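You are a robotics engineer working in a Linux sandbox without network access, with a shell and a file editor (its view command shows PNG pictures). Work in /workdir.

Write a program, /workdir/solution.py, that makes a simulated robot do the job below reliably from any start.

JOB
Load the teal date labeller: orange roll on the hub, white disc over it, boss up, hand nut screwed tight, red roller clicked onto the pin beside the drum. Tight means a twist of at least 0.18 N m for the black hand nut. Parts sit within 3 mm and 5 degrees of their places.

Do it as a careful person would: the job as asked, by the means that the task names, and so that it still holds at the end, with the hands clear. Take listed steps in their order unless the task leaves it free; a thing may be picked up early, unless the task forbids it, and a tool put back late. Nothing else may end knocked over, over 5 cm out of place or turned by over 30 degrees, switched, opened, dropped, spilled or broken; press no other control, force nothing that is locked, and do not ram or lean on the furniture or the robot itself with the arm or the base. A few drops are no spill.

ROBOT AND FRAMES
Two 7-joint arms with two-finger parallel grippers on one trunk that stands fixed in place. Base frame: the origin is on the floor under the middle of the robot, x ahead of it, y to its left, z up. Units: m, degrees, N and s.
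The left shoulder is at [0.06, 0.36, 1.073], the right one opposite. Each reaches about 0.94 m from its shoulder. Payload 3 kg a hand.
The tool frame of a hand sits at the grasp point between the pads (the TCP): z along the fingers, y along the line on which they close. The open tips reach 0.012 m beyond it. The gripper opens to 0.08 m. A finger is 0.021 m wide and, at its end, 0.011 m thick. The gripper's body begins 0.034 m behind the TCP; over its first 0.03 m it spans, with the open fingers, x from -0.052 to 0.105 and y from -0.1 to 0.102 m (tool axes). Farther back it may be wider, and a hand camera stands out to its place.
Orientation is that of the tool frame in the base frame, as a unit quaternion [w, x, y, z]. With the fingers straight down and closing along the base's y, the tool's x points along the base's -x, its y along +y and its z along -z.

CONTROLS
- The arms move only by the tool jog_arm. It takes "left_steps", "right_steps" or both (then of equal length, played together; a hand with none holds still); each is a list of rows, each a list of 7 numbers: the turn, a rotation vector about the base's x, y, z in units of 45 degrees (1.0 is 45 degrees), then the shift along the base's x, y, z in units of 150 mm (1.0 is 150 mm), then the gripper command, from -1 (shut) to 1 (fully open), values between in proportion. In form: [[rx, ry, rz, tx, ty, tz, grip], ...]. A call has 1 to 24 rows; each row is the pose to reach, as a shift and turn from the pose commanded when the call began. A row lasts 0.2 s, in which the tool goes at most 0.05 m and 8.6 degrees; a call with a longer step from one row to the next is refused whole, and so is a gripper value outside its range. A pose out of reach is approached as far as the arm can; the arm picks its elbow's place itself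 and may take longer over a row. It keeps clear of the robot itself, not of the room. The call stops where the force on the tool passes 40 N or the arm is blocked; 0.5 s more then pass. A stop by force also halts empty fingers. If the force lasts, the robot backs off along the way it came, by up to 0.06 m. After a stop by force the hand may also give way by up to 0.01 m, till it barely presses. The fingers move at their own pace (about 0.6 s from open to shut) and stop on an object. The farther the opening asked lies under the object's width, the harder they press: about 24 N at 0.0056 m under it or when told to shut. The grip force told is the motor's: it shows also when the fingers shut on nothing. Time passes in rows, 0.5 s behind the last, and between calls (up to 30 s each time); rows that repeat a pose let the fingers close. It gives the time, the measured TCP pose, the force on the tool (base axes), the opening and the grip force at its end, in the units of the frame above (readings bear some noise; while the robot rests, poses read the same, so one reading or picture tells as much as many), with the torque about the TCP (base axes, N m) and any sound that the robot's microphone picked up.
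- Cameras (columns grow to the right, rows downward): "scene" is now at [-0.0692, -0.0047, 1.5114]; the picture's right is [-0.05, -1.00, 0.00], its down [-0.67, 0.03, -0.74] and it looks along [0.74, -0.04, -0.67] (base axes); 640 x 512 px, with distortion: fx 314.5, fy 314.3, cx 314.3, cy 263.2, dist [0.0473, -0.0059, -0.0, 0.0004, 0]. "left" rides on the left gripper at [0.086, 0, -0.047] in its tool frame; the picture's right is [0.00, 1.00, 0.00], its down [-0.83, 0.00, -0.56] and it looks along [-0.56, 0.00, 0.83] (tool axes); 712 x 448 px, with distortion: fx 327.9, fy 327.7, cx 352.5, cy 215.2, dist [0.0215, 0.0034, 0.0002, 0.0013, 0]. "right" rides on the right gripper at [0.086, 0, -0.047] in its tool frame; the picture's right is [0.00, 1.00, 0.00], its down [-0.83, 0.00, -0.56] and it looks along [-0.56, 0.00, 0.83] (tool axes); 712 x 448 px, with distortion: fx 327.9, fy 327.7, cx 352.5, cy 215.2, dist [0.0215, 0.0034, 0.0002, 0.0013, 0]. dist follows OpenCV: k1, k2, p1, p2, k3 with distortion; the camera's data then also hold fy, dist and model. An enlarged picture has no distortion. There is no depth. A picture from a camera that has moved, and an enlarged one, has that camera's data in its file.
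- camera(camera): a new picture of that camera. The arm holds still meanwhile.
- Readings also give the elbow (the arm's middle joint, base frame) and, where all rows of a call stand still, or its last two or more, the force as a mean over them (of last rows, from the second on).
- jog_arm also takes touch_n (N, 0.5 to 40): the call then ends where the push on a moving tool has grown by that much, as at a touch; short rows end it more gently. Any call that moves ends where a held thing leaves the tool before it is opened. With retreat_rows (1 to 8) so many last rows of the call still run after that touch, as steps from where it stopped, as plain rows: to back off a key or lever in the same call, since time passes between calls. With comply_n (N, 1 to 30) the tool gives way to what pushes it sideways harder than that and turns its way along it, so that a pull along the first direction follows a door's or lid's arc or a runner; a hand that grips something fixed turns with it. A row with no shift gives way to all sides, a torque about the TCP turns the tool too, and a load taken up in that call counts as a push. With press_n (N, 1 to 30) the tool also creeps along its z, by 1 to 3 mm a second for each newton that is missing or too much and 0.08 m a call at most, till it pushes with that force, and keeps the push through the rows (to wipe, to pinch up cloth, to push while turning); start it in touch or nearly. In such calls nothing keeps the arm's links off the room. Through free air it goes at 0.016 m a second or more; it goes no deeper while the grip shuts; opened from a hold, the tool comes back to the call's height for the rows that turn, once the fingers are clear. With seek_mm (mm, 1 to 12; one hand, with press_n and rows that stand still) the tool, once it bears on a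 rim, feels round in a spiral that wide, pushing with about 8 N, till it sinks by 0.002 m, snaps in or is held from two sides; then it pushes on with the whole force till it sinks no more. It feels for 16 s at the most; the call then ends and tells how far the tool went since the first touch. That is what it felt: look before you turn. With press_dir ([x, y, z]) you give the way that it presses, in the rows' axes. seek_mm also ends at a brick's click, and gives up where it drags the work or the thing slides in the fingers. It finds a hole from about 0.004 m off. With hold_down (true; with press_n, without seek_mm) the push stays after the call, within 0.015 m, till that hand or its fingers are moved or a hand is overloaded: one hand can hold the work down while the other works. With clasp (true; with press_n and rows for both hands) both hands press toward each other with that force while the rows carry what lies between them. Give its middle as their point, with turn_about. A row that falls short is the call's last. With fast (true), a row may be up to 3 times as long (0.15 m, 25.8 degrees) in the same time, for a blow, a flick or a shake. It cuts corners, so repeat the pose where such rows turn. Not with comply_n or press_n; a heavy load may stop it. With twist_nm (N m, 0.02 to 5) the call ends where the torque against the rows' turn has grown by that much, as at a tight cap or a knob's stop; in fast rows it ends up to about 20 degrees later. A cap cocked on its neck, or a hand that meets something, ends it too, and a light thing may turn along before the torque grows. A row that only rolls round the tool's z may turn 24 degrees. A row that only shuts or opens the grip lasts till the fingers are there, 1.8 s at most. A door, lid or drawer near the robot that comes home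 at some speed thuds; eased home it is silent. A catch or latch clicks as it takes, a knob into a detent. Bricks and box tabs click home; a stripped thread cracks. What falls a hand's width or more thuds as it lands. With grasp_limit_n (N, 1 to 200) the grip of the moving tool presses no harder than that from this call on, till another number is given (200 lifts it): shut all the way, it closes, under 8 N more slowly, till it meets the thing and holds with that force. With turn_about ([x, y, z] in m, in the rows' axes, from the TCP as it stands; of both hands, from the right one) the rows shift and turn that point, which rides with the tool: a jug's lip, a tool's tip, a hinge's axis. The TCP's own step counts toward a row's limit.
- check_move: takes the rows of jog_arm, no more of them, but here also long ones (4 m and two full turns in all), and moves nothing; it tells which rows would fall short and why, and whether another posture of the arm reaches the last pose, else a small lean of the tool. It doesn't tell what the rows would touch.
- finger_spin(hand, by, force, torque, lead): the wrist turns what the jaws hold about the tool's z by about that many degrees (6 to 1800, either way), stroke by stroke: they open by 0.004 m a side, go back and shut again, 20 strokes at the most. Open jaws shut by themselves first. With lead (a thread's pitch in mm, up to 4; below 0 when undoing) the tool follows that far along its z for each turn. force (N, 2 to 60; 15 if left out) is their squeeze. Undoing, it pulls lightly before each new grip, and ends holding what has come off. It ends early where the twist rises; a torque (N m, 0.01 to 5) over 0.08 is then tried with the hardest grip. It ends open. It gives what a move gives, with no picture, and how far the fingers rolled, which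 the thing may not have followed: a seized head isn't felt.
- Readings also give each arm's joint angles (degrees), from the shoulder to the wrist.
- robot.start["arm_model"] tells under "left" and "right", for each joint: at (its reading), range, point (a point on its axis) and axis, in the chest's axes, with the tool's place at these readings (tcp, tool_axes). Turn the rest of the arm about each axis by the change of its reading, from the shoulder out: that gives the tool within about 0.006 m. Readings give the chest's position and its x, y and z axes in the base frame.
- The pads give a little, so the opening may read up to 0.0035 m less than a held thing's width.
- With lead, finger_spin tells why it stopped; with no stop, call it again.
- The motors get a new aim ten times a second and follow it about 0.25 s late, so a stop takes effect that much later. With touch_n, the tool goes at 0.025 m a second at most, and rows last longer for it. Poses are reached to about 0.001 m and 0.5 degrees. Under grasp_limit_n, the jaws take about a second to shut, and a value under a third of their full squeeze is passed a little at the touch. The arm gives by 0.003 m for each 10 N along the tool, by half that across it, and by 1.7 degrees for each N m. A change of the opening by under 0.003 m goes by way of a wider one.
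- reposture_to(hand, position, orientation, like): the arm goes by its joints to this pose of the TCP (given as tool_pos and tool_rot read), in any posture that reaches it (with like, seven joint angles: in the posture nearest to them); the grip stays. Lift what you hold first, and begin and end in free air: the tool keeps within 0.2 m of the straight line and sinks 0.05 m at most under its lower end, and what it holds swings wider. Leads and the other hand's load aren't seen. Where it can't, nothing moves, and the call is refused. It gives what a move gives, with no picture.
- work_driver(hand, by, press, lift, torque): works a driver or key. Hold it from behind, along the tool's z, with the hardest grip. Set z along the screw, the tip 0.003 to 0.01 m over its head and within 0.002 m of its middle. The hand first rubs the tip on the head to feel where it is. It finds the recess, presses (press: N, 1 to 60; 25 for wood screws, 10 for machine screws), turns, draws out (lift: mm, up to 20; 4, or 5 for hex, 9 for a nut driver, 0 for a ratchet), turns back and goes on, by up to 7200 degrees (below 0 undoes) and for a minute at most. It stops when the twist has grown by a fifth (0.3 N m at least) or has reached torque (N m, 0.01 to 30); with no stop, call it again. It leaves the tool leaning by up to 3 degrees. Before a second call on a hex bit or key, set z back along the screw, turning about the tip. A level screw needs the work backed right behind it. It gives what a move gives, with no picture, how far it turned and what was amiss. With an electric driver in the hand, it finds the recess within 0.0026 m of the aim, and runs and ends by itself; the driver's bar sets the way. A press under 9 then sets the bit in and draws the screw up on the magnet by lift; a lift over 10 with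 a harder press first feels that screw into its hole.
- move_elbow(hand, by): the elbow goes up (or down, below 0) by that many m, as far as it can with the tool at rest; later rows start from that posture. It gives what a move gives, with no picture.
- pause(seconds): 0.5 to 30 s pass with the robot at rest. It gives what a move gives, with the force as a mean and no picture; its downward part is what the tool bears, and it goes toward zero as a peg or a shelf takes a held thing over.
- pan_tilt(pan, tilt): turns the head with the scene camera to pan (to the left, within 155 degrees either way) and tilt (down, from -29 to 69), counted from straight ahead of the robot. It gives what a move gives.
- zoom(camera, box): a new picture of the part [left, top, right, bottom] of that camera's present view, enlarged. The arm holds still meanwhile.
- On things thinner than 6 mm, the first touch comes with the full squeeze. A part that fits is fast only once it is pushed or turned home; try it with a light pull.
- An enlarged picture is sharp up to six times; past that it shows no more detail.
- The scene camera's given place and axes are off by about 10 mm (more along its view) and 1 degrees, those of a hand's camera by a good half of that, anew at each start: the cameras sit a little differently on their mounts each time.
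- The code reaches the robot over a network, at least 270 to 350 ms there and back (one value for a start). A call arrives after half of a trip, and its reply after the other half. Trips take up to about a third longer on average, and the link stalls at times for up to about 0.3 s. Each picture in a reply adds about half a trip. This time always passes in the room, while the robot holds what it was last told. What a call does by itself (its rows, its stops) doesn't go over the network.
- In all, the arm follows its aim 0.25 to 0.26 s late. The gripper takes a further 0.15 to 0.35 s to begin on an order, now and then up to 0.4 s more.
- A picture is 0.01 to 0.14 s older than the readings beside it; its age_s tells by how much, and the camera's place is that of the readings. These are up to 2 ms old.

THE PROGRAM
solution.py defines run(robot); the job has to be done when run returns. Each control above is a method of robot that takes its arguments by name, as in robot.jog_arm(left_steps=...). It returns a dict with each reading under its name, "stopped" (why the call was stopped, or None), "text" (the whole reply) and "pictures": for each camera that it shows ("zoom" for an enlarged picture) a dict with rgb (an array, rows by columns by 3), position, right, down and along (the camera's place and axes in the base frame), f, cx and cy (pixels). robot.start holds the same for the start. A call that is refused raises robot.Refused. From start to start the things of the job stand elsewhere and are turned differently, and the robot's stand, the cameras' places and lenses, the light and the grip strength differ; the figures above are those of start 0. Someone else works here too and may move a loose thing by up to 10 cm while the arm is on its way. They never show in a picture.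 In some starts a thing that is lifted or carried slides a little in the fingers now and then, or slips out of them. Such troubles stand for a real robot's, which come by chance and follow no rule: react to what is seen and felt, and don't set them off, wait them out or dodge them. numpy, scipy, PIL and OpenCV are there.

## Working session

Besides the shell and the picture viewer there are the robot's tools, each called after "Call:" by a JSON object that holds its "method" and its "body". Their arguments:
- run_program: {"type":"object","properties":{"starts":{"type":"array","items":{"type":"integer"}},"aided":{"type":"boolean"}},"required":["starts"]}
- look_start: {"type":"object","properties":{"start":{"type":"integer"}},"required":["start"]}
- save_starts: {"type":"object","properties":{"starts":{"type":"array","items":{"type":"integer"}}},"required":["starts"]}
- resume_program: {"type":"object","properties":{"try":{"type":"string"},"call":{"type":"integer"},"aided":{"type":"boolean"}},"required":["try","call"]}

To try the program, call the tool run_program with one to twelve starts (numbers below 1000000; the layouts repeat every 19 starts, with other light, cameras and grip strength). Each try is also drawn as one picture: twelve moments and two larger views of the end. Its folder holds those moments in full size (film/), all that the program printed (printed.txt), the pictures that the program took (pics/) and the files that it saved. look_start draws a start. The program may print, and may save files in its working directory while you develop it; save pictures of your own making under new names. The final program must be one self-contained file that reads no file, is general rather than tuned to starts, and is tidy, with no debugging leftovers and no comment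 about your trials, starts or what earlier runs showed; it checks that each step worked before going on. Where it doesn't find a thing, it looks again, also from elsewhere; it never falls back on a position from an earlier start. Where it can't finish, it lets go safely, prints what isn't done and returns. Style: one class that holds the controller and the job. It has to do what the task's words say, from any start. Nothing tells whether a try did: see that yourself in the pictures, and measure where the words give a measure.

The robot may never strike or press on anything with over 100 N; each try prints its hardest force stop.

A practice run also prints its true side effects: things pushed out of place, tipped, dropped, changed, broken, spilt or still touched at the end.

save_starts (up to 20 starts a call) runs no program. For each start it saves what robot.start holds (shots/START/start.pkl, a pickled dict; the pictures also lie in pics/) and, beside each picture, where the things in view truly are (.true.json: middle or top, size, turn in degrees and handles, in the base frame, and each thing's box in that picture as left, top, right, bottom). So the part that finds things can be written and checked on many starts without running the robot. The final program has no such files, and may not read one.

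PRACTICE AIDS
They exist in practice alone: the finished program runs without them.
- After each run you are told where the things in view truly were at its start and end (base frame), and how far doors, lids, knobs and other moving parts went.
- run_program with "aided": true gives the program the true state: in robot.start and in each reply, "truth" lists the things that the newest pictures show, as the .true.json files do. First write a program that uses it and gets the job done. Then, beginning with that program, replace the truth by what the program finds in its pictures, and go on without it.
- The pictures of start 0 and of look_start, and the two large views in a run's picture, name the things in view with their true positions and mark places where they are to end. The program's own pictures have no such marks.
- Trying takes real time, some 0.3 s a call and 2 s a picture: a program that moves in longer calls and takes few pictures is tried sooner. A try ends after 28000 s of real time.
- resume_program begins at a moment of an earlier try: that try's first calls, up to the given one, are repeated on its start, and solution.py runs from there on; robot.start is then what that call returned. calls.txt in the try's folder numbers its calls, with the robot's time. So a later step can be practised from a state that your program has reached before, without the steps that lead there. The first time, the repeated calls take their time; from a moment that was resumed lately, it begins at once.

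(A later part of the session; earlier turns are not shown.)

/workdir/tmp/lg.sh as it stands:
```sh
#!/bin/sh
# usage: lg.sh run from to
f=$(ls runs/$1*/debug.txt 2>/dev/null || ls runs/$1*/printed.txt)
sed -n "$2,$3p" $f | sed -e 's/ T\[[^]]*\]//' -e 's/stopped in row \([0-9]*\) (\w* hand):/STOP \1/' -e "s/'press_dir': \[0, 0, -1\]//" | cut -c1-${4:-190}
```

View /workdir/tmp/m.png

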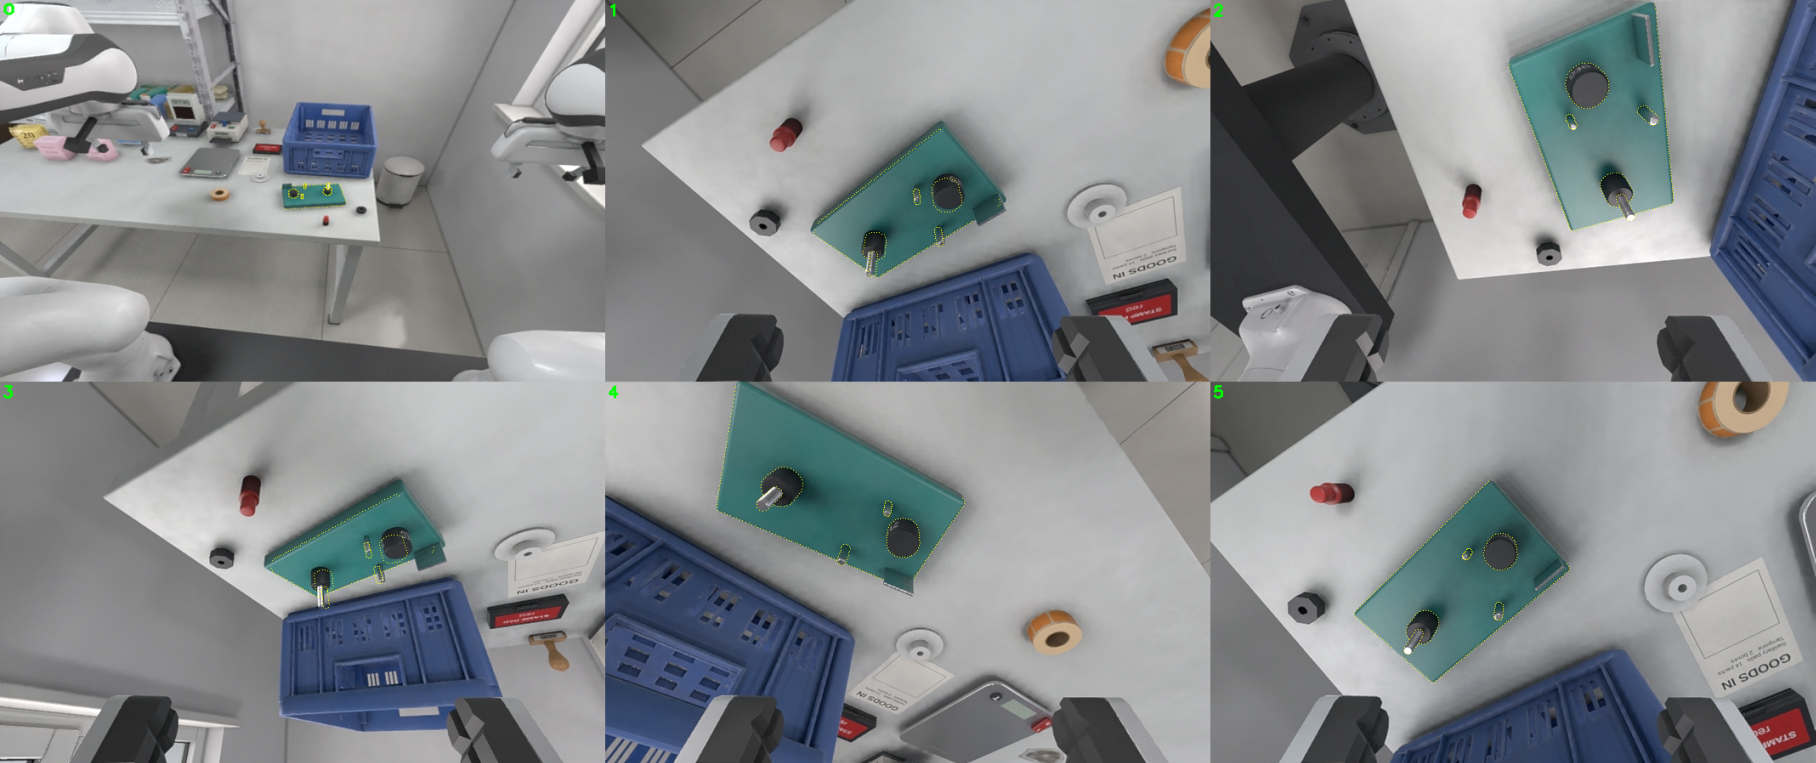

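```bash
cd /workdir && grep -n "Trying\|LOAD\|heard\|PLAN" runs/014_start6/printed.txt | cut -c1-200 | head -12; tmp/lg.sh 014_start6 78 118 170; grep -n "Trying\|LOAD\|heard\|PLAN\|follow_lab" runs/014_start5/printed.txt | cut -c1-130 | head -50
```

```text
52:  PLAN roll right lean 0 right 2.2s
67:Trying to put the roll on the hub: the roll slipped out of the fingers.
77:  PLAN roll right lean 0 right 1.6s
99:  LOAD roll change [ 0.  -0.4 10.7] [-0.2 -0.4 -0. ] now [ 0.  -0.4 31. ]
104:  LOAD roll change [-0.2 -0.1  0.1] [-0.  -0.1  0. ] now [-0.2 -0.5 31.1]
112:  LOAD roll change [ 0.4 -0.  -0.2] [ 0.   0.1 -0. ] now [ 0.2 -0.5 30.9]
117:  LOAD roll change [-0.2  0.   0.1] [-0. -0. -0.] now [-0.  -0.5 31. ]
124:  LOAD roll change [ 0.2 -0.  -0.1] [ 0.  0. -0.] now [ 0.2 -0.5 30.9]
129:  LOAD roll change [-0.3  0.   0.1] [-0.  -0.1 -0. ] now [-0.1 -0.5 31.1]
137:  LOAD roll change [ 0.3 -0.  -0.2] [-0.   0.1  0. ] now [ 0.2 -0.5 30.9]
142:  LOAD roll change [-0.3  0.   0.1] [-0.  -0.1 -0. ] now [-0.  -0.5 31. ]
151:  LOAD roll change [ 0.3  0.  -0.2] [-0.   0.1  0. ] now [ 0.2 -0.5 30.9]
   c53 t99.8 r n2  at [ 554.1 -198.7 1071.1] yaw 18 err [-0.2  0.6 -0.1] 0.3 F[0.2, -0.1, 0.4] gap 0.08 0.0  
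   c54 t102.5 r n9  at [ 570.8  125.8 1068.2] yaw 43 err [-1.2  3.1 -1.6] 0.3 F[-1.2, -0.2, -0.3] gap 0.08 0.0  
   c55 t104.3 r n4  at [572.3 125.6 918.9] yaw 43 err [ 0.3  2.9 -0.9] 0.0 F[0.8, -0.2, 0.8] gap 0.08 0.1  
  LOOK 15 c56 right pick
  fit roll [place_part] [568.9 118.7 849.6] yaw -0.0 slant 0.0 share 0.83 moved [-0.1 -0.  -0.2] truth [0.569, 0.119, 0.861] yaw 32.0 tilt 0 [0.85, 0.872]
   c57 t106.2 r n3  at [569.4 116.5 887.2] yaw 43 err [ 0.5 -2.2 -0.4] 0.1 F[0.5, -0.6, 0.0] gap 0.08 0.0  
   c58 t107.3 r n1  at [568.8 119.  888.1] yaw 43 err [-0.1  0.3  0.5] 0.0 F[0.2, -0.4, -1.1] gap 0.08 0.1  
   c59 t108.8 r n1 {'touch_n': 4} at [568.8 117.7 870.2] yaw 43 err [-0.1 -1.   0.6] 0.1 F[-1.1, -0.3, -1.0] gap 0.08 0.0  
  LOOK 16 c60 right pick
  fit roll [place_part] [568.6 117.9 849.3] yaw -0.0 slant 0.0 share 0.88 moved [-0.3  0.2 -0.3] truth [0.569, 0.119, 0.861] yaw 32.0 tilt 0 [0.85, 0.872]
   c61 t110.5 r n1  at [569.  117.8 870. ] yaw 43 err [ 0.4 -0.1  0.7] 0.6 F[-0.1, -0.3, -0.5] gap 0.08 0.0  
   c62 t111.5 r n1  at [567.9 117.7 868.4] yaw 43 err [-0.7 -0.2 -0.9] 0.3 F[0.8, 0.1, -0.2] gap 0.08 0.1  
   c63 t112.5 r n1  at [568.8 117.6 869.4] yaw 43 err [ 0.2 -0.3  0.1] 0.3 F[-0.8, 1.0, 0.7] gap 0.08 0.0  
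   c64 t114.1 r n2  at [568.9 117.6 869.6] yaw 43 err [0.1 0.  0.2] 0.0 F[0.6, 0.3, -0.3] gap 0.0544 22.8  
   c65 t116.0 r n5  at [568.4 118.1 918.9] yaw 43 err [-0.2  0.2 -0.4] 0.2 F[-0.1, -0.1, -1.0] gap 0.0541 22.1  
   c66 t117.6 r n3  at [567.3 119.3 976. ] yaw 43 err [-1.1  1.2  1.2] 0.2 F[0.1, 0.7, -0.6] gap 0.0541 23.0  
   c67 t121.8 r n17  at [ 663.8 -203.6  974.5] yaw 14 err [-0.1 -0.1 -0.3] 0.3 F[0.7, 0.0, -0.2] gap 0.0541 22.0  
   c68 t123.0 r n1  at [ 665.4 -202.3  958.8] yaw 15 err [1.5 1.2 0.6] 0.5 F[0.0, -0.7, 0.1] gap 0.0541 22.2  
  LOOK 17 c69 right hover
  fit roll [measure_load] [ 664.8 -202.8  938.4] yaw -28.4 slant 0.3 share 0.17 moved [-0.6 -0.6 -0.1] truth [0.667, -0.202, 0.939] yaw 4.0 tilt 0 [0.928, 0.95]
  fit roll [measure_load] [ 665.5 -202.6  927.8] yaw -28.4 slant 0.6 share 0.88 moved [ 0.1 -0.4  0.3] truth [0.667, -0.202, 0.939] yaw 4.0 tilt 0 [0.928, 0.95]
  LOAD roll change [ 0.  -0.4 10.7] [-0.2 -0.4 -0. ] now [ 0.  -0.4 31. ]
  fit labeller [follow_labeller] [ 665.8 -158.7  849.8] yaw 85.7 slant 0.0 share 0.74 moved [-1.8 -0.1  0. ] truth [0.666, -0.159, 0.887] yaw 86.0 tilt 0 [0.85, 0.924]
   c70 t124.9 r n1  at [ 665.  -202.8  968.1] yaw 15 err [-0.4 -0.5 -0.7] 0.1 F[-0.5, -0.5, -0.8] gap 0.0541 22.3  
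  LOOK 18 c71 right hover
  fit roll [measure_load] [ 665.3 -203.2  937. ] yaw -28.4 slant 0.6 share 0.93 moved [ 0.2 -0.  -0.1] truth [0.667, -0.202, 0.948] yaw 4.0 tilt 0 [0.937, 0.959]
  LOAD roll change [-0.2 -0.1  0.1] [-0.  -0.1  0. ] now [-0.2 -0.5 31.1]
  fit labeller [follow_labeller] [ 665.5 -159.3  849.8] yaw 85.6 slant 0.0 share 0.84 moved [-0.3 -0.6  0. ] truth [0.666, -0.159, 0.887] yaw 86.0 tilt 0 [0.85, 0.924]
   c72 t126.4 r n1  at [ 662.6 -204.4  958. ] yaw 14 err [ 0.6 -0.8  0.1] 0.4 F[0.2, 0.1, -0.1] gap 0.0541 22.4  
   c73 t127.4 r n1  at [ 661.7 -203.4  957.9] yaw 14 err [-0.3  0.2 -0. ] 0.2 F[-0.4, -1.0, 0.1] gap 0.0541 23.6  
   c74 t129.1 r n4 {'touch_n': 4} at [ 661.3 -204.7  949.2] yaw 15 err [-0.7 -1.1 -0.7] 0.6 F[0.6, -0.1, -0.8] gap 0.0541 22.5  
   c75 t130.3 r n2 {'press_n': 10, , 'comply_n': 2} at [ 661.  -204.6  941.6] yaw 15 err [-0.3  0.1 -7.6] 0.1 F[-0.1, 0.2, -0.7] gap 0.0541 23.0  
  LOOK 19 c76 right insert
  fit roll [measure_load] [ 660.4 -205.1  910.7] yaw -28.4 slant 0.5 share 0.88 moved [-0.3 -0.1  0.2] truth [0.662, -0.204, 0.922] yaw 4.0 tilt 1 [0.91, 0.933]
  LOAD roll change [ 0.4 -0.  -0.2] [ 0.   0.1 -0. ] now [ 0.2 -0.5 30.9]
The roll has not gone home; lifting it again.
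   c77 t132.6 r n1 {'touch_n': 8} at [ 661.2 -204.9  965.8] yaw 15 err [ 0.2 -0.3 -0.9] 0.0 F[0.4, -0.5, -0.9] gap 0.0541 22.5  
  LOOK 20 c78 right hover
  fit roll [measure_load] [ 660.8 -205.4  934.8] yaw -28.4 slant 0.5 share 0.90 moved [ 0.2  0.1 -0.1] truth [0.662, -0.204, 0.946] yaw 4.0 tilt 1 [0.934, 0.957]
  LOAD roll change [-0.2  0.   0.1] [-0. -0. -0.] now [-0.  -0.5 31. ]
  fit labeller [follow_labeller] [ 665.7 -159.3  849.8] yaw 85.7 slant 0.0 share 0.82 moved [ 0.2 -0.1  0. ] truth [0.666, -0.159, 0.887] yaw 86.0 tilt 0 [0.85, 0.924]
47:  fit labeller [follow_labeller] [ 790.4 -120.7  850.5] yaw 138.6 slant 0.0 share 0.93 moved [-0.3  1.1  0. ] truth [0.791, -0.
52:  PLAN roll right lean 7 right 2.5s
58:Trying to put the roll on the hub: the roll is no longer where it was.
63:  fit labeller [follow_labeller] [ 790.  -120.9  850.5] yaw 138.5 slant 0.0 share 0.93 moved [-0.3 -0.3  0. ] truth [0.791, -0.
68:  PLAN roll right lean 7 right 1.5s
91:  LOAD roll change [ 0.2  0.  -0.1] [-0.1  0.1 -0. ] now [ 3.4  0.  20.1]
92:  fit labeller [follow_labeller] [ 791.  -119.   850.5] yaw 138.1 slant 0.0 share 0.41 moved [1.  1.9 0. ] truth [0.791, -0.121
96:  fit labeller [follow_labeller] [ 790.3 -121.1  850.5] yaw 138.6 slant 0.0 share 0.94 moved [ 0.2 -0.1  0. ] truth [0.791, -0.
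104:  LOAD roll change [-0.  0.  0.] [-0. -0.  0.] now [ 3.3  0.  20.2]
105:  fit labeller [follow_labeller] [ 790.9 -120.4  850.5] yaw 138.3 slant 0.0 share 0.53 moved [0.6 0.6 0. ] truth [0.791, -0.12
109:  fit labeller [follow_labeller] [ 791.2 -120.4  850.5] yaw 138.6 slant 0.0 share 0.94 moved [0.9 0.7 0. ] truth [0.791, -0.12
117:  LOAD roll change [-0. -0.  0.] [-0. -0.  0.] now [ 3.3  0.  20.2]
118:  fit labeller [follow_labeller] [ 791.  -120.7  850.5] yaw 138.4 slant 0.0 share 0.58 moved [-0.2 -0.3  0. ] truth [0.791, -0
122:  fit labeller [follow_labeller] [ 791.  -121.   850.5] yaw 138.5 slant 0.0 share 0.93 moved [-0.2 -0.6  0. ] truth [0.791, -0
130:  LOAD roll change [ 0. -0. -0.] [0.1 0.1 0. ] now [ 3.3 -0.  20.2]
131:  fit labeller [follow_labeller] [ 791.  -120.5  850.5] yaw 138.5 slant 0.0 share 0.59 moved [0.  0.6 0. ] truth [0.791, -0.12
135:  fit labeller [follow_labeller] [ 790.9 -121.7  850.5] yaw 138.5 slant 0.0 share 0.88 moved [-0.2 -0.6  0. ] truth [0.791, -0
139:Trying to put the roll on the hub: the roll cannot be lined up with its post.
150:  fit labeller [follow_labeller] [ 790.5 -120.5  850.5] yaw 138.6 slant 0.0 share 0.93 moved [-0.3  1.2  0. ] truth [0.791, -0
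155:  PLAN roll right lean 7 right 1.6s
177:  LOAD roll change [1.2 0.  6.5] [0.2 0.6 0. ] now [ 4.2  0.  27.2]
178:  fit labeller [follow_labeller] [ 790.9 -120.5  850.5] yaw 138.3 slant 0.0 share 0.53 moved [ 0.3 -0.1  0. ] truth [0.791, -0
180:   c114 t209.5 r n8  at [ 676.8 -156.9 1071. ] yaw 18 err [0.3 1.  0.5] 0.2 F[0.4, -0.6, 1.3] T[0.02, -0.01, -0.01] gap 0.0002
181:Trying to put the roll on the hub: the roll slipped out of the fingers.
184:  fit labeller [follow_labeller] [ 790.3 -120.8  850.5] yaw 138.5 slant 0.0 share 0.93 moved [-0.2 -0.3  0. ] truth [0.791, -0
189:  PLAN roll right lean 7 right 1.5s
202:Trying to put the roll on the hub: the roll slipped out of the fingers.
207:  fit labeller [follow_labeller] [ 790.3 -121.2  850.5] yaw 138.4 slant 0.0 share 0.92 moved [-0.1 -0.5  0. ] truth [0.791, -0
212:  PLAN roll right lean 7 right 1.5s
235:  LOAD roll change [ 1.   0.1 -0.2] [-0.2  0.6  0. ] now [ 2.5  0.1 20.2]
236:  fit labeller [follow_labeller] [ 790.9 -120.7  850.5] yaw 138.3 slant 0.0 share 0.51 moved [0.7 0.6 0. ] truth [0.791, -0.12
240:  fit labeller [follow_labeller] [ 790.6 -120.9  850.5] yaw 138.5 slant 0.0 share 0.76 moved [0.4 0.4 0. ] truth [0.791, -0.12
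249:  LOAD roll change [-0.1 -0.   6. ] [-0.   0.5  0. ] now [ 2.4  0.  26.2]
250:  fit labeller [follow_labeller] [ 790.7 -119.9  850.5] yaw 138.2 slant 0.0 share 0.47 moved [0.1 1.  0. ] truth [0.791, -0.12
254:  fit labeller [follow_labeller] [ 790.6 -120.8  850.5] yaw 138.5 slant 0.0 share 0.88 moved [0.  0.1 0. ] truth [0.791, -0.12
262:  LOAD roll change [ 0.6 -0.  -0.2] [ 0.1 -0.6  0. ] now [ 3.  0. 26.]
263:  fit labeller [follow_labeller] [ 791.  -119.7  850.5] yaw 138.3 slant 0.0 share 0.42 moved [0.4 1.1 0. ] truth [0.791, -0.12
265:Trying to put the roll on the hub: the roll slipped out of the fingers.
266:   c163 t287.4 r n2  at [ 822.5 -149.9 1069.2] yaw 15 err [0.  0.1 0.7] 0.0 F[-0.4, -0.3, 0.1] T[0.0, 0.01, 0.02] gap 0.08 0.0
269:  fit labeller [follow_labeller] [ 790.4 -121.   850.5] yaw 138.5 slant 0.0 share 0.68 moved [-0.2 -0.2  0. ] truth [0.791, -0
274:Trying to put the roll on the hub: no hand can get at the roll.
```

```bash
cd /workdir && ls && wc -l src/main.py && sed -n 1,330p src/main.py
```

```text
__pycache__
dev.sh
pics
runs
shots
solution.py
src
start0
tmp
991 src/main.py
"""Load the date labeller: label roll, guide disc, hand nut, ink roller.

Things are measured by fitting their outlines to the hand cameras' pictures.
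Poses are 4 x 4 matrices in the base frame; lengths are in m, angles in degrees.
"""
import itertools
from types import SimpleNamespace as Record

import cv2
import numpy as np
from numpy.linalg import inv, norm
from scipy.spatial import ConvexHull, Delaunay
from scipy.spatial.transform import Rotation


def frame(x=0.0, y=0.0, z=0.0, rx=0.0, ry=0.0, rz=0.0):
    """The pose with that origin and that rotation vector."""
    pose = np.eye(4)
    pose[:3, :3] = Rotation.from_rotvec([rx, ry, rz], degrees=True).as_matrix()
    pose[:3, 3] = x, y, z
    return pose


def apply(pose, points):
    return np.asarray(points) @ pose[:3, :3].T + pose[:3, 3]


def turn(start, end):
    """The rotation vector that takes one pose's axes to the other's."""
    return Rotation.from_matrix(end[:3, :3] @ start[:3, :3].T).as_rotvec(degrees=True)


def slant(pose, upright=np.eye(4)):
    """The angle between the z axes of two poses."""
    return np.degrees(np.arccos(np.clip(pose[:3, 2] @ upright[:3, 2], -1, 1)))


def heading(tool):
    """The turn of a hand about the vertical; 0 where its fingers close along the base's y."""
    return np.degrees(np.arctan2(-tool[0, 1], tool[1, 1]))


def raised(pose, lift):
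    return frame(z=lift) @ pose


def grid(*axes):
    return np.stack(np.meshgrid(*axes), -1).reshape(-1, len(axes)).astype(float)


def skin(low, high, step=0.006):
    """Points all over the faces of a box."""
    points = grid(*(np.linspace(a, b, int(np.ceil((b - a) / step)) + 1) for a, b in zip(low, high)))
    return points[(np.isclose(points, low) | np.isclose(points, high)).any(1)]


def lathe(profile, x=0.0, y=0.0, sides=48):
    """Points on a turned body, from its (radius, height) pairs in mm."""
    angle = np.arange(sides) * 2 * np.pi / sides
    return np.vstack([np.c_[x + r * np.cos(angle), y + r * np.sin(angle), np.full(sides, z)]
                      for r, z in profile]) / 1000


def peg(radius, foot, top, edge):
    """The profile of a cylinder whose top edge is rounded."""
    return [(radius, foot)] + [(radius - edge + edge * np.cos(a), top - edge + edge * np.sin(a))
                               for a in np.linspace(0, np.pi / 2, 4)]


def solid(points, contrast=None):
    """A convex piece. Its outline is measured where it has a colour contrast."""
    planes = np.unique(ConvexHull(points).equations.round(6), axis=0)
    return Record(points=points, contrast=contrast, planes=planes, facing=0)


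def ring(radius, height, facing, contrast):
    """A circular edge on a face that looks up (1) or down (-1)."""
    return Record(points=lathe([(radius, height)]), contrast=contrast, planes=None, facing=facing)


# Weights on red, green and blue that rise from a thing's surroundings to the thing.
TEAL = np.array([-1.0, 0.7, 0.3])
ORANGE = np.array([1.0, 0.0, -1.0])
RED = np.array([1.0, -0.5, -0.5])
BLUE = np.array([-0.5, -0.5, 1.0])
DARK = np.full(3, -1 / 3)
POST = 0.2 * DARK - TEAL
ANY = np.zeros(3)  # white on white: any change of colour counts

PLATE_PROFILE = [(0, 2.05), (3, 3.3)] + peg(4.2, 6.25, 23.85, 4.2)
MODELS = {
    'labeller': [
        solid(np.vstack([lathe(PLATE_PROFILE, x, y, 16) for x, y in grid([-90.5, 90.5], [-50.55, 50.55])]), TEAL),
        solid(lathe(peg(12.4, 24, 46, 2.8), -45, 0), POST),
        solid(lathe([(4.03, 46), (4.03, 71.5), (3.08, 74)], -45, 0, 24), POST),
        solid(lathe(peg(14.15, 24, 45.2, 2), 60, 4), POST),
        solid(lathe(peg(4, 24, 48.4, 3.1), 20, -36, 24), POST),
        solid(lathe(peg(3, 24, 44.4, 3), 36, 22, 24), POST),
        solid(grid([63, 93], [-39.5, -36.5], [24, 49]) / 1000)],
    'crate': [solid(grid([-0.2, 0.2], [-0.15, 0.15], [0, 0.17]))],
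    'crate walls': [solid(np.vstack([grid([-0.186, 0.186], [-0.136, 0.136], [0]),
                                     grid([-0.2, 0.2], [-0.15, 0.15], [0.17])]), BLUE)],
    'roll': [solid(lathe([(28, 0), (28, 22)]), ORANGE), ring(14.2, 22, 1, DARK), ring(14.2, 0, -1, DARK)],
    'disc': [solid(lathe([(31, 0), (31, 4)]), ANY), solid(lathe([(13, 4), (13, 16)])),
             ring(31, 4, 1, ANY), ring(13, 16, 1, ANY), ring(4.3, 16, 1, DARK),
             ring(31, 0, -1, ANY), ring(4.3, 0, -1, DARK)],
    'nut': [solid(lathe([(16, 5.2), (16, 17)], sides=8), DARK), solid(lathe([(8, 0), (8, 5.2)])),
            ring(4.25, 17, 1, DARK)],
    'roller': [solid(lathe([(9, 0), (9, 22)]), RED + 0.15 * DARK), solid(lathe([(9.4, 22), (9.4, 25.6)]), RED),
               solid(lathe(peg(6.9, 25.6, 40, 2)), RED)],
}
# width: where the fingers hold it; grasp: height of the grasp point over its foot; gap: opening to come in with;
# seat: where its foot ends in the labeller's frame; tip: height of the post it goes over;
# spot: colour, radius and height of the patch by which it stands out.
PARTS = {
    'roll': Record(width=0.056, height=0.022, grasp=0.020, gap=0.078, seat=(-0.045, 0, 0.024), tip=0.074,
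                   spot=(ORANGE, 0.025, 0.015)),
    'disc': Record(width=0.026, height=0.016, grasp=0.018, gap=0.046, seat=(-0.045, 0, 0.046), tip=0.074,
                   spot=(DARK, 0.004, 0.016)),
    'nut': Record(width=0.032, height=0.017, grasp=0.015, gap=0.052, seat=(-0.045, 0, 0.062), tip=0.074,
                  spot=(DARK, 0.016, 0.010)),
    'roller': Record(width=0.014, height=0.040, grasp=0.039, gap=0.036, seat=(0.036, 0.022, 0.024), tip=0.0444,
                     spot=(RED, 0.010, 0.025)),
}
THREAD_RUN = 0.008  # how far the nut is screwed down from where it first rests on the stud
THREAD_PITCH = 0.00125
TIGHT = 0.18  # N m

SHOULDERS = {'left': np.array([0.06, 0.36, 1.073]), 'right': np.array([0.06, -0.36, 1.073])}
DOWN = frame(ry=180)
PARKED = {'left': frame(0.40, 0.40, 1.2) @ DOWN, 'right': frame(0.40, -0.37, 1.2) @ DOWN}
HAND_BODY = np.vstack([
    skin((-0.022, -0.102, -0.05), (0.022, 0.102, -0.034)),
    skin((-0.032, -0.102, -0.10), (0.032, 0.102, -0.05), 0.008),
    skin((-0.052, -0.022, -0.10), (-0.02, 0.022, -0.04), 0.008),
    skin((0.02, -0.02, -0.09), (0.105, 0.02, -0.036), 0.008),
    lathe([(50, z) for z in range(-220, -99, 15)], sides=24)])
TIPS = 0.012  # how far the fingers reach beyond the grasp point
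BENCH = 0.85  # the usual height of a work bench: a first guess, measured in the survey
OVERVIEW = 0.22  # height over the table at which a hand clears everything
LOOK = 0.05  # how far over its goal a hand stops to look
SURE = 0.6  # share of an outline that must lie on edges for the thing to count as seen
TRIES = 6


class LabellerJob:
    """Controls the robot and does the job."""

    def __init__(self, robot):
        self.robot = robot
        self.readings = dict(robot.start)
        self.opening = {hand: 0.08 for hand in SHOULDERS}
        self.mounts = {hand: inv(self.tool(hand)) @ self.camera_pose(robot.start['pictures'][hand])
                       for hand in SHOULDERS}
        self.table = BENCH
        self.poses = {}  # the things whose places are known, but for the one that is held
        self.fitted = []  # the parts that are on the labeller
        self.load = None  # the held part: its name, the hand, and its pose in the tool's frame
        self.overview = None  # the latest view from high over the table
        self.stands = []  # where parts have been seen standing: between these places there is table

    # ------------------------------------------------------------------ the job

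    def run(self):
        steps = [('survey the table', self.survey),
                 ('put the roll on the hub', lambda: self.mount('roll')),
                 ('put the disc over the roll', lambda: self.mount('disc')),
                 ('put the nut on the stud', lambda: self.mount('nut')),
                 ('screw the nut tight', self.tighten),
                 ('click the roller onto its pin', lambda: self.mount('roller'))]
        while steps and self.attempt(*steps[0]):
            steps.pop(0)
        self.attempt('clear the hands', self.withdraw)
        print('Not done: ' + '; '.join(title for title, _ in steps) if steps else 'The labeller is loaded.')

    def attempt(self, title, step):
        """Try a step until it has worked; tell whether it has."""
        for _ in range(TRIES):
            try:
                step()
                print(f'Done: {title}.')
                return True
            except (RuntimeError, self.robot.Refused) as trouble:
                print(f'Trying to {title}: {trouble}.')
        return False

    def survey(self):
        """Measure the labeller, the table's height, both hand cameras' mounts and the crate."""
        self.poses.clear()
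        self.withdraw()
        scene = self.find_from_head()
        guess = self.footprint(scene, TEAL, 0.024)
        hands = sorted(SHOULDERS, key=lambda hand: norm(guess[:3, 3] - SHOULDERS[hand]))
        views = self.view_labeller(hands[0], guess)
        self.calibrate(views, table_play=0.02)
        self.map_crate(scene, guess, views)
        self.feel_table_height(hands[0])
        self.calibrate(views, table_play=0)
        self.calibrate(self.view_labeller(hands[1], self.poses['labeller']), table_play=0)

    def mount(self, name):
        """Bring a part to its post, push it home and see that it sits there."""
        while name not in self.fitted:
            if self.load:
                self.set_down(self.load.hand)
            self.search(name)
            if name in self.fitted:
                break
            hand, grip, onward = self.plan(name)
            self.pick(name, hand, grip)
            if onward == hand:
                self.insert()
            else:
                self.set_down(onward)

    def withdraw(self):
        """Put down what is held and take both hands away."""
        if self.load:
            self.set_down(self.load.hand)
        for hand in SHOULDERS:
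            self.park(hand)

    # ------------------------------------------------------------------ handling parts

    def seat(self, name, loose=False):
        """Where a part belongs; loose: where it first comes to rest, which for the nut is on top of the thread."""
        return self.poses['labeller'] @ frame(*PARTS[name].seat) @ frame(z=THREAD_RUN * (loose and name == 'nut'))

    def entry(self, name):
        """How far over its resting place a part's foot is level with the tip of its post."""
        return self.table + PARTS[name].tip - self.seat(name, loose=True)[2, 3]

    def seated(self, name, pose, within=0.003):
        """Whether a part at this pose is down on its post."""
        offset = pose[:3, 3] - self.seat(name, loose=True)[:3, 3]
        return norm(offset[:2]) < within and offset[2] < 0.0022 and slant(pose) < 6

    def pick(self, name, hand, grip):
        """Take a part so that it lies in the hand as grip says."""
        part = PARTS[name]
        goal = self.stance(hand, self.poses[name], grip, part.gap, LOOK, [name]).tool
        self.travel(hand, raised(goal, LOOK), gap=part.gap)
        yaw = heading(goal)
        for arrived in (False, True):
            pose = self.track(self.look(hand), name, self.poses[name], 0.012 - 0.006 * arrived)
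            if pose is None:
                self.rise(hand)
                raise RuntimeError(f'the {name} is no longer where it was')
            self.poses[name] = pose
            goal = self.aim(pose, grip, yaw)
            if not arrived:
                self.settle(hand, raised(goal, part.height + TIPS + 0.004 - part.grasp), within=0.0015)
                self.move(hand, goal, touch_n=4)
        if self.tool(hand)[2, 3] > goal[2, 3] + 0.003:
            self.rise(hand)
            raise RuntimeError(f'the fingers met something beside the {name}')
        self.settle(hand, goal)
        gap = self.set_gap(hand, 0)
        if abs(gap - part.width) > 0.004:
            self.release(hand, part.gap)
            raise RuntimeError(f'the fingers missed the {name}')
        grip = inv(self.tool(hand)) @ self.poses.pop(name)
        grip[1, 3] = 0
        self.load = Record(name=name, hand=hand, grip=grip)
        self.move(hand, raised(goal, LOOK), step=0.012)

    def insert(self):
        """Carry the held part over its post, push it on, and let go once it is down."""
        name, hand = self.load.name, self.load.hand
        part = PARTS[name]
        for _ in range(4):
            clicked = self.push_on(name, hand, self.hover(name, hand))
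            self.measure_load(self.look(hand))
            pose = self.tool(hand) @ self.load.grip
            if self.seated(name, pose, 0.008) and (name != 'roller' or clicked or self.holds_fast(hand)):
                break
            print(f'The {name} has not gone home; lifting it again.')
            if not self.move(hand, raised(self.tool(hand), self.table + part.tip + 0.012 - pose[2, 3]), touch_n=8):
                break
        else:
            raise RuntimeError(f'the {name} does not go onto its post')
        self.poses[name], self.load = pose, None
        self.release(hand, part.gap)
        view = self.look(hand)
        self.follow_labeller(view)
        pose = self.track(view, name, pose, 0.003)
        if pose is None or not self.seated(name, pose):
            raise RuntimeError(f'the {name} has not stayed in its place')
        self.poses[name] = pose
        self.fitted.append(name)

    def push_on(self, name, hand, goal):
        """Lower the held part, feel for the hole if it lands on the post's tip, and press; tell whether it clicked."""
        entry = self.entry(name)
        self.settle(hand, raised(goal, entry + 0.003))
        self.move(hand, raised(goal, entry - 0.005), step=0.002, touch_n=4)
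        on_tip = self.tool(hand)[2, 3] - goal[2, 3] > entry - 0.001
        feel = {'seek_mm': 3} if on_tip else {'comply_n': 2}
        return 'snap' in self.jog(hand, [self.tool(hand)] * 2, press_n=10, press_dir=[0, 0, -1], **feel)['text']

    def hover(self, name, hand):
        """Stop just over the post and measure both it and the held part; gives the hand's pose at the seat."""
        lift = self.entry(name) + 0.014
        for _ in range(4):
            stance = self.stance(hand, self.seat(name, loose=True), self.load.grip, PARTS[name].width + 0.012, lift)
            if stance is None:
                break
            self.travel(hand, raised(stance.tool, lift))
            view = self.look(hand)
            self.measure_load(view)
            if not self.follow_labeller(view):
                self.search('labeller', hand)
                continue
            goal = self.aim(self.seat(name, loose=True), self.load.grip, heading(stance.tool))
            if norm(goal[:3, 3] - stance.tool[:3, 3]) < 0.004 and slant(goal, stance.tool) < 4:
                return goal
        raise RuntimeError(f'the {name} cannot be lined up with its post')

    def holds_fast(self, hand):
        """Whether the held part resists a light pull."""
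        home = self.tool(hand)
        held = not self.move(hand, raised(home, 0.004), step=0.0005, touch_n=1.5)
        self.move(hand, home, touch_n=6)
        return held

    def set_down(self, onward):
        """Stand the held part on a bare piece of the table where the onward hand can take it."""
        name, hand = self.load.name, self.load.hand
        goal = self.bare_spot(onward)
        self.travel(hand, raised(goal, LOOK))
```

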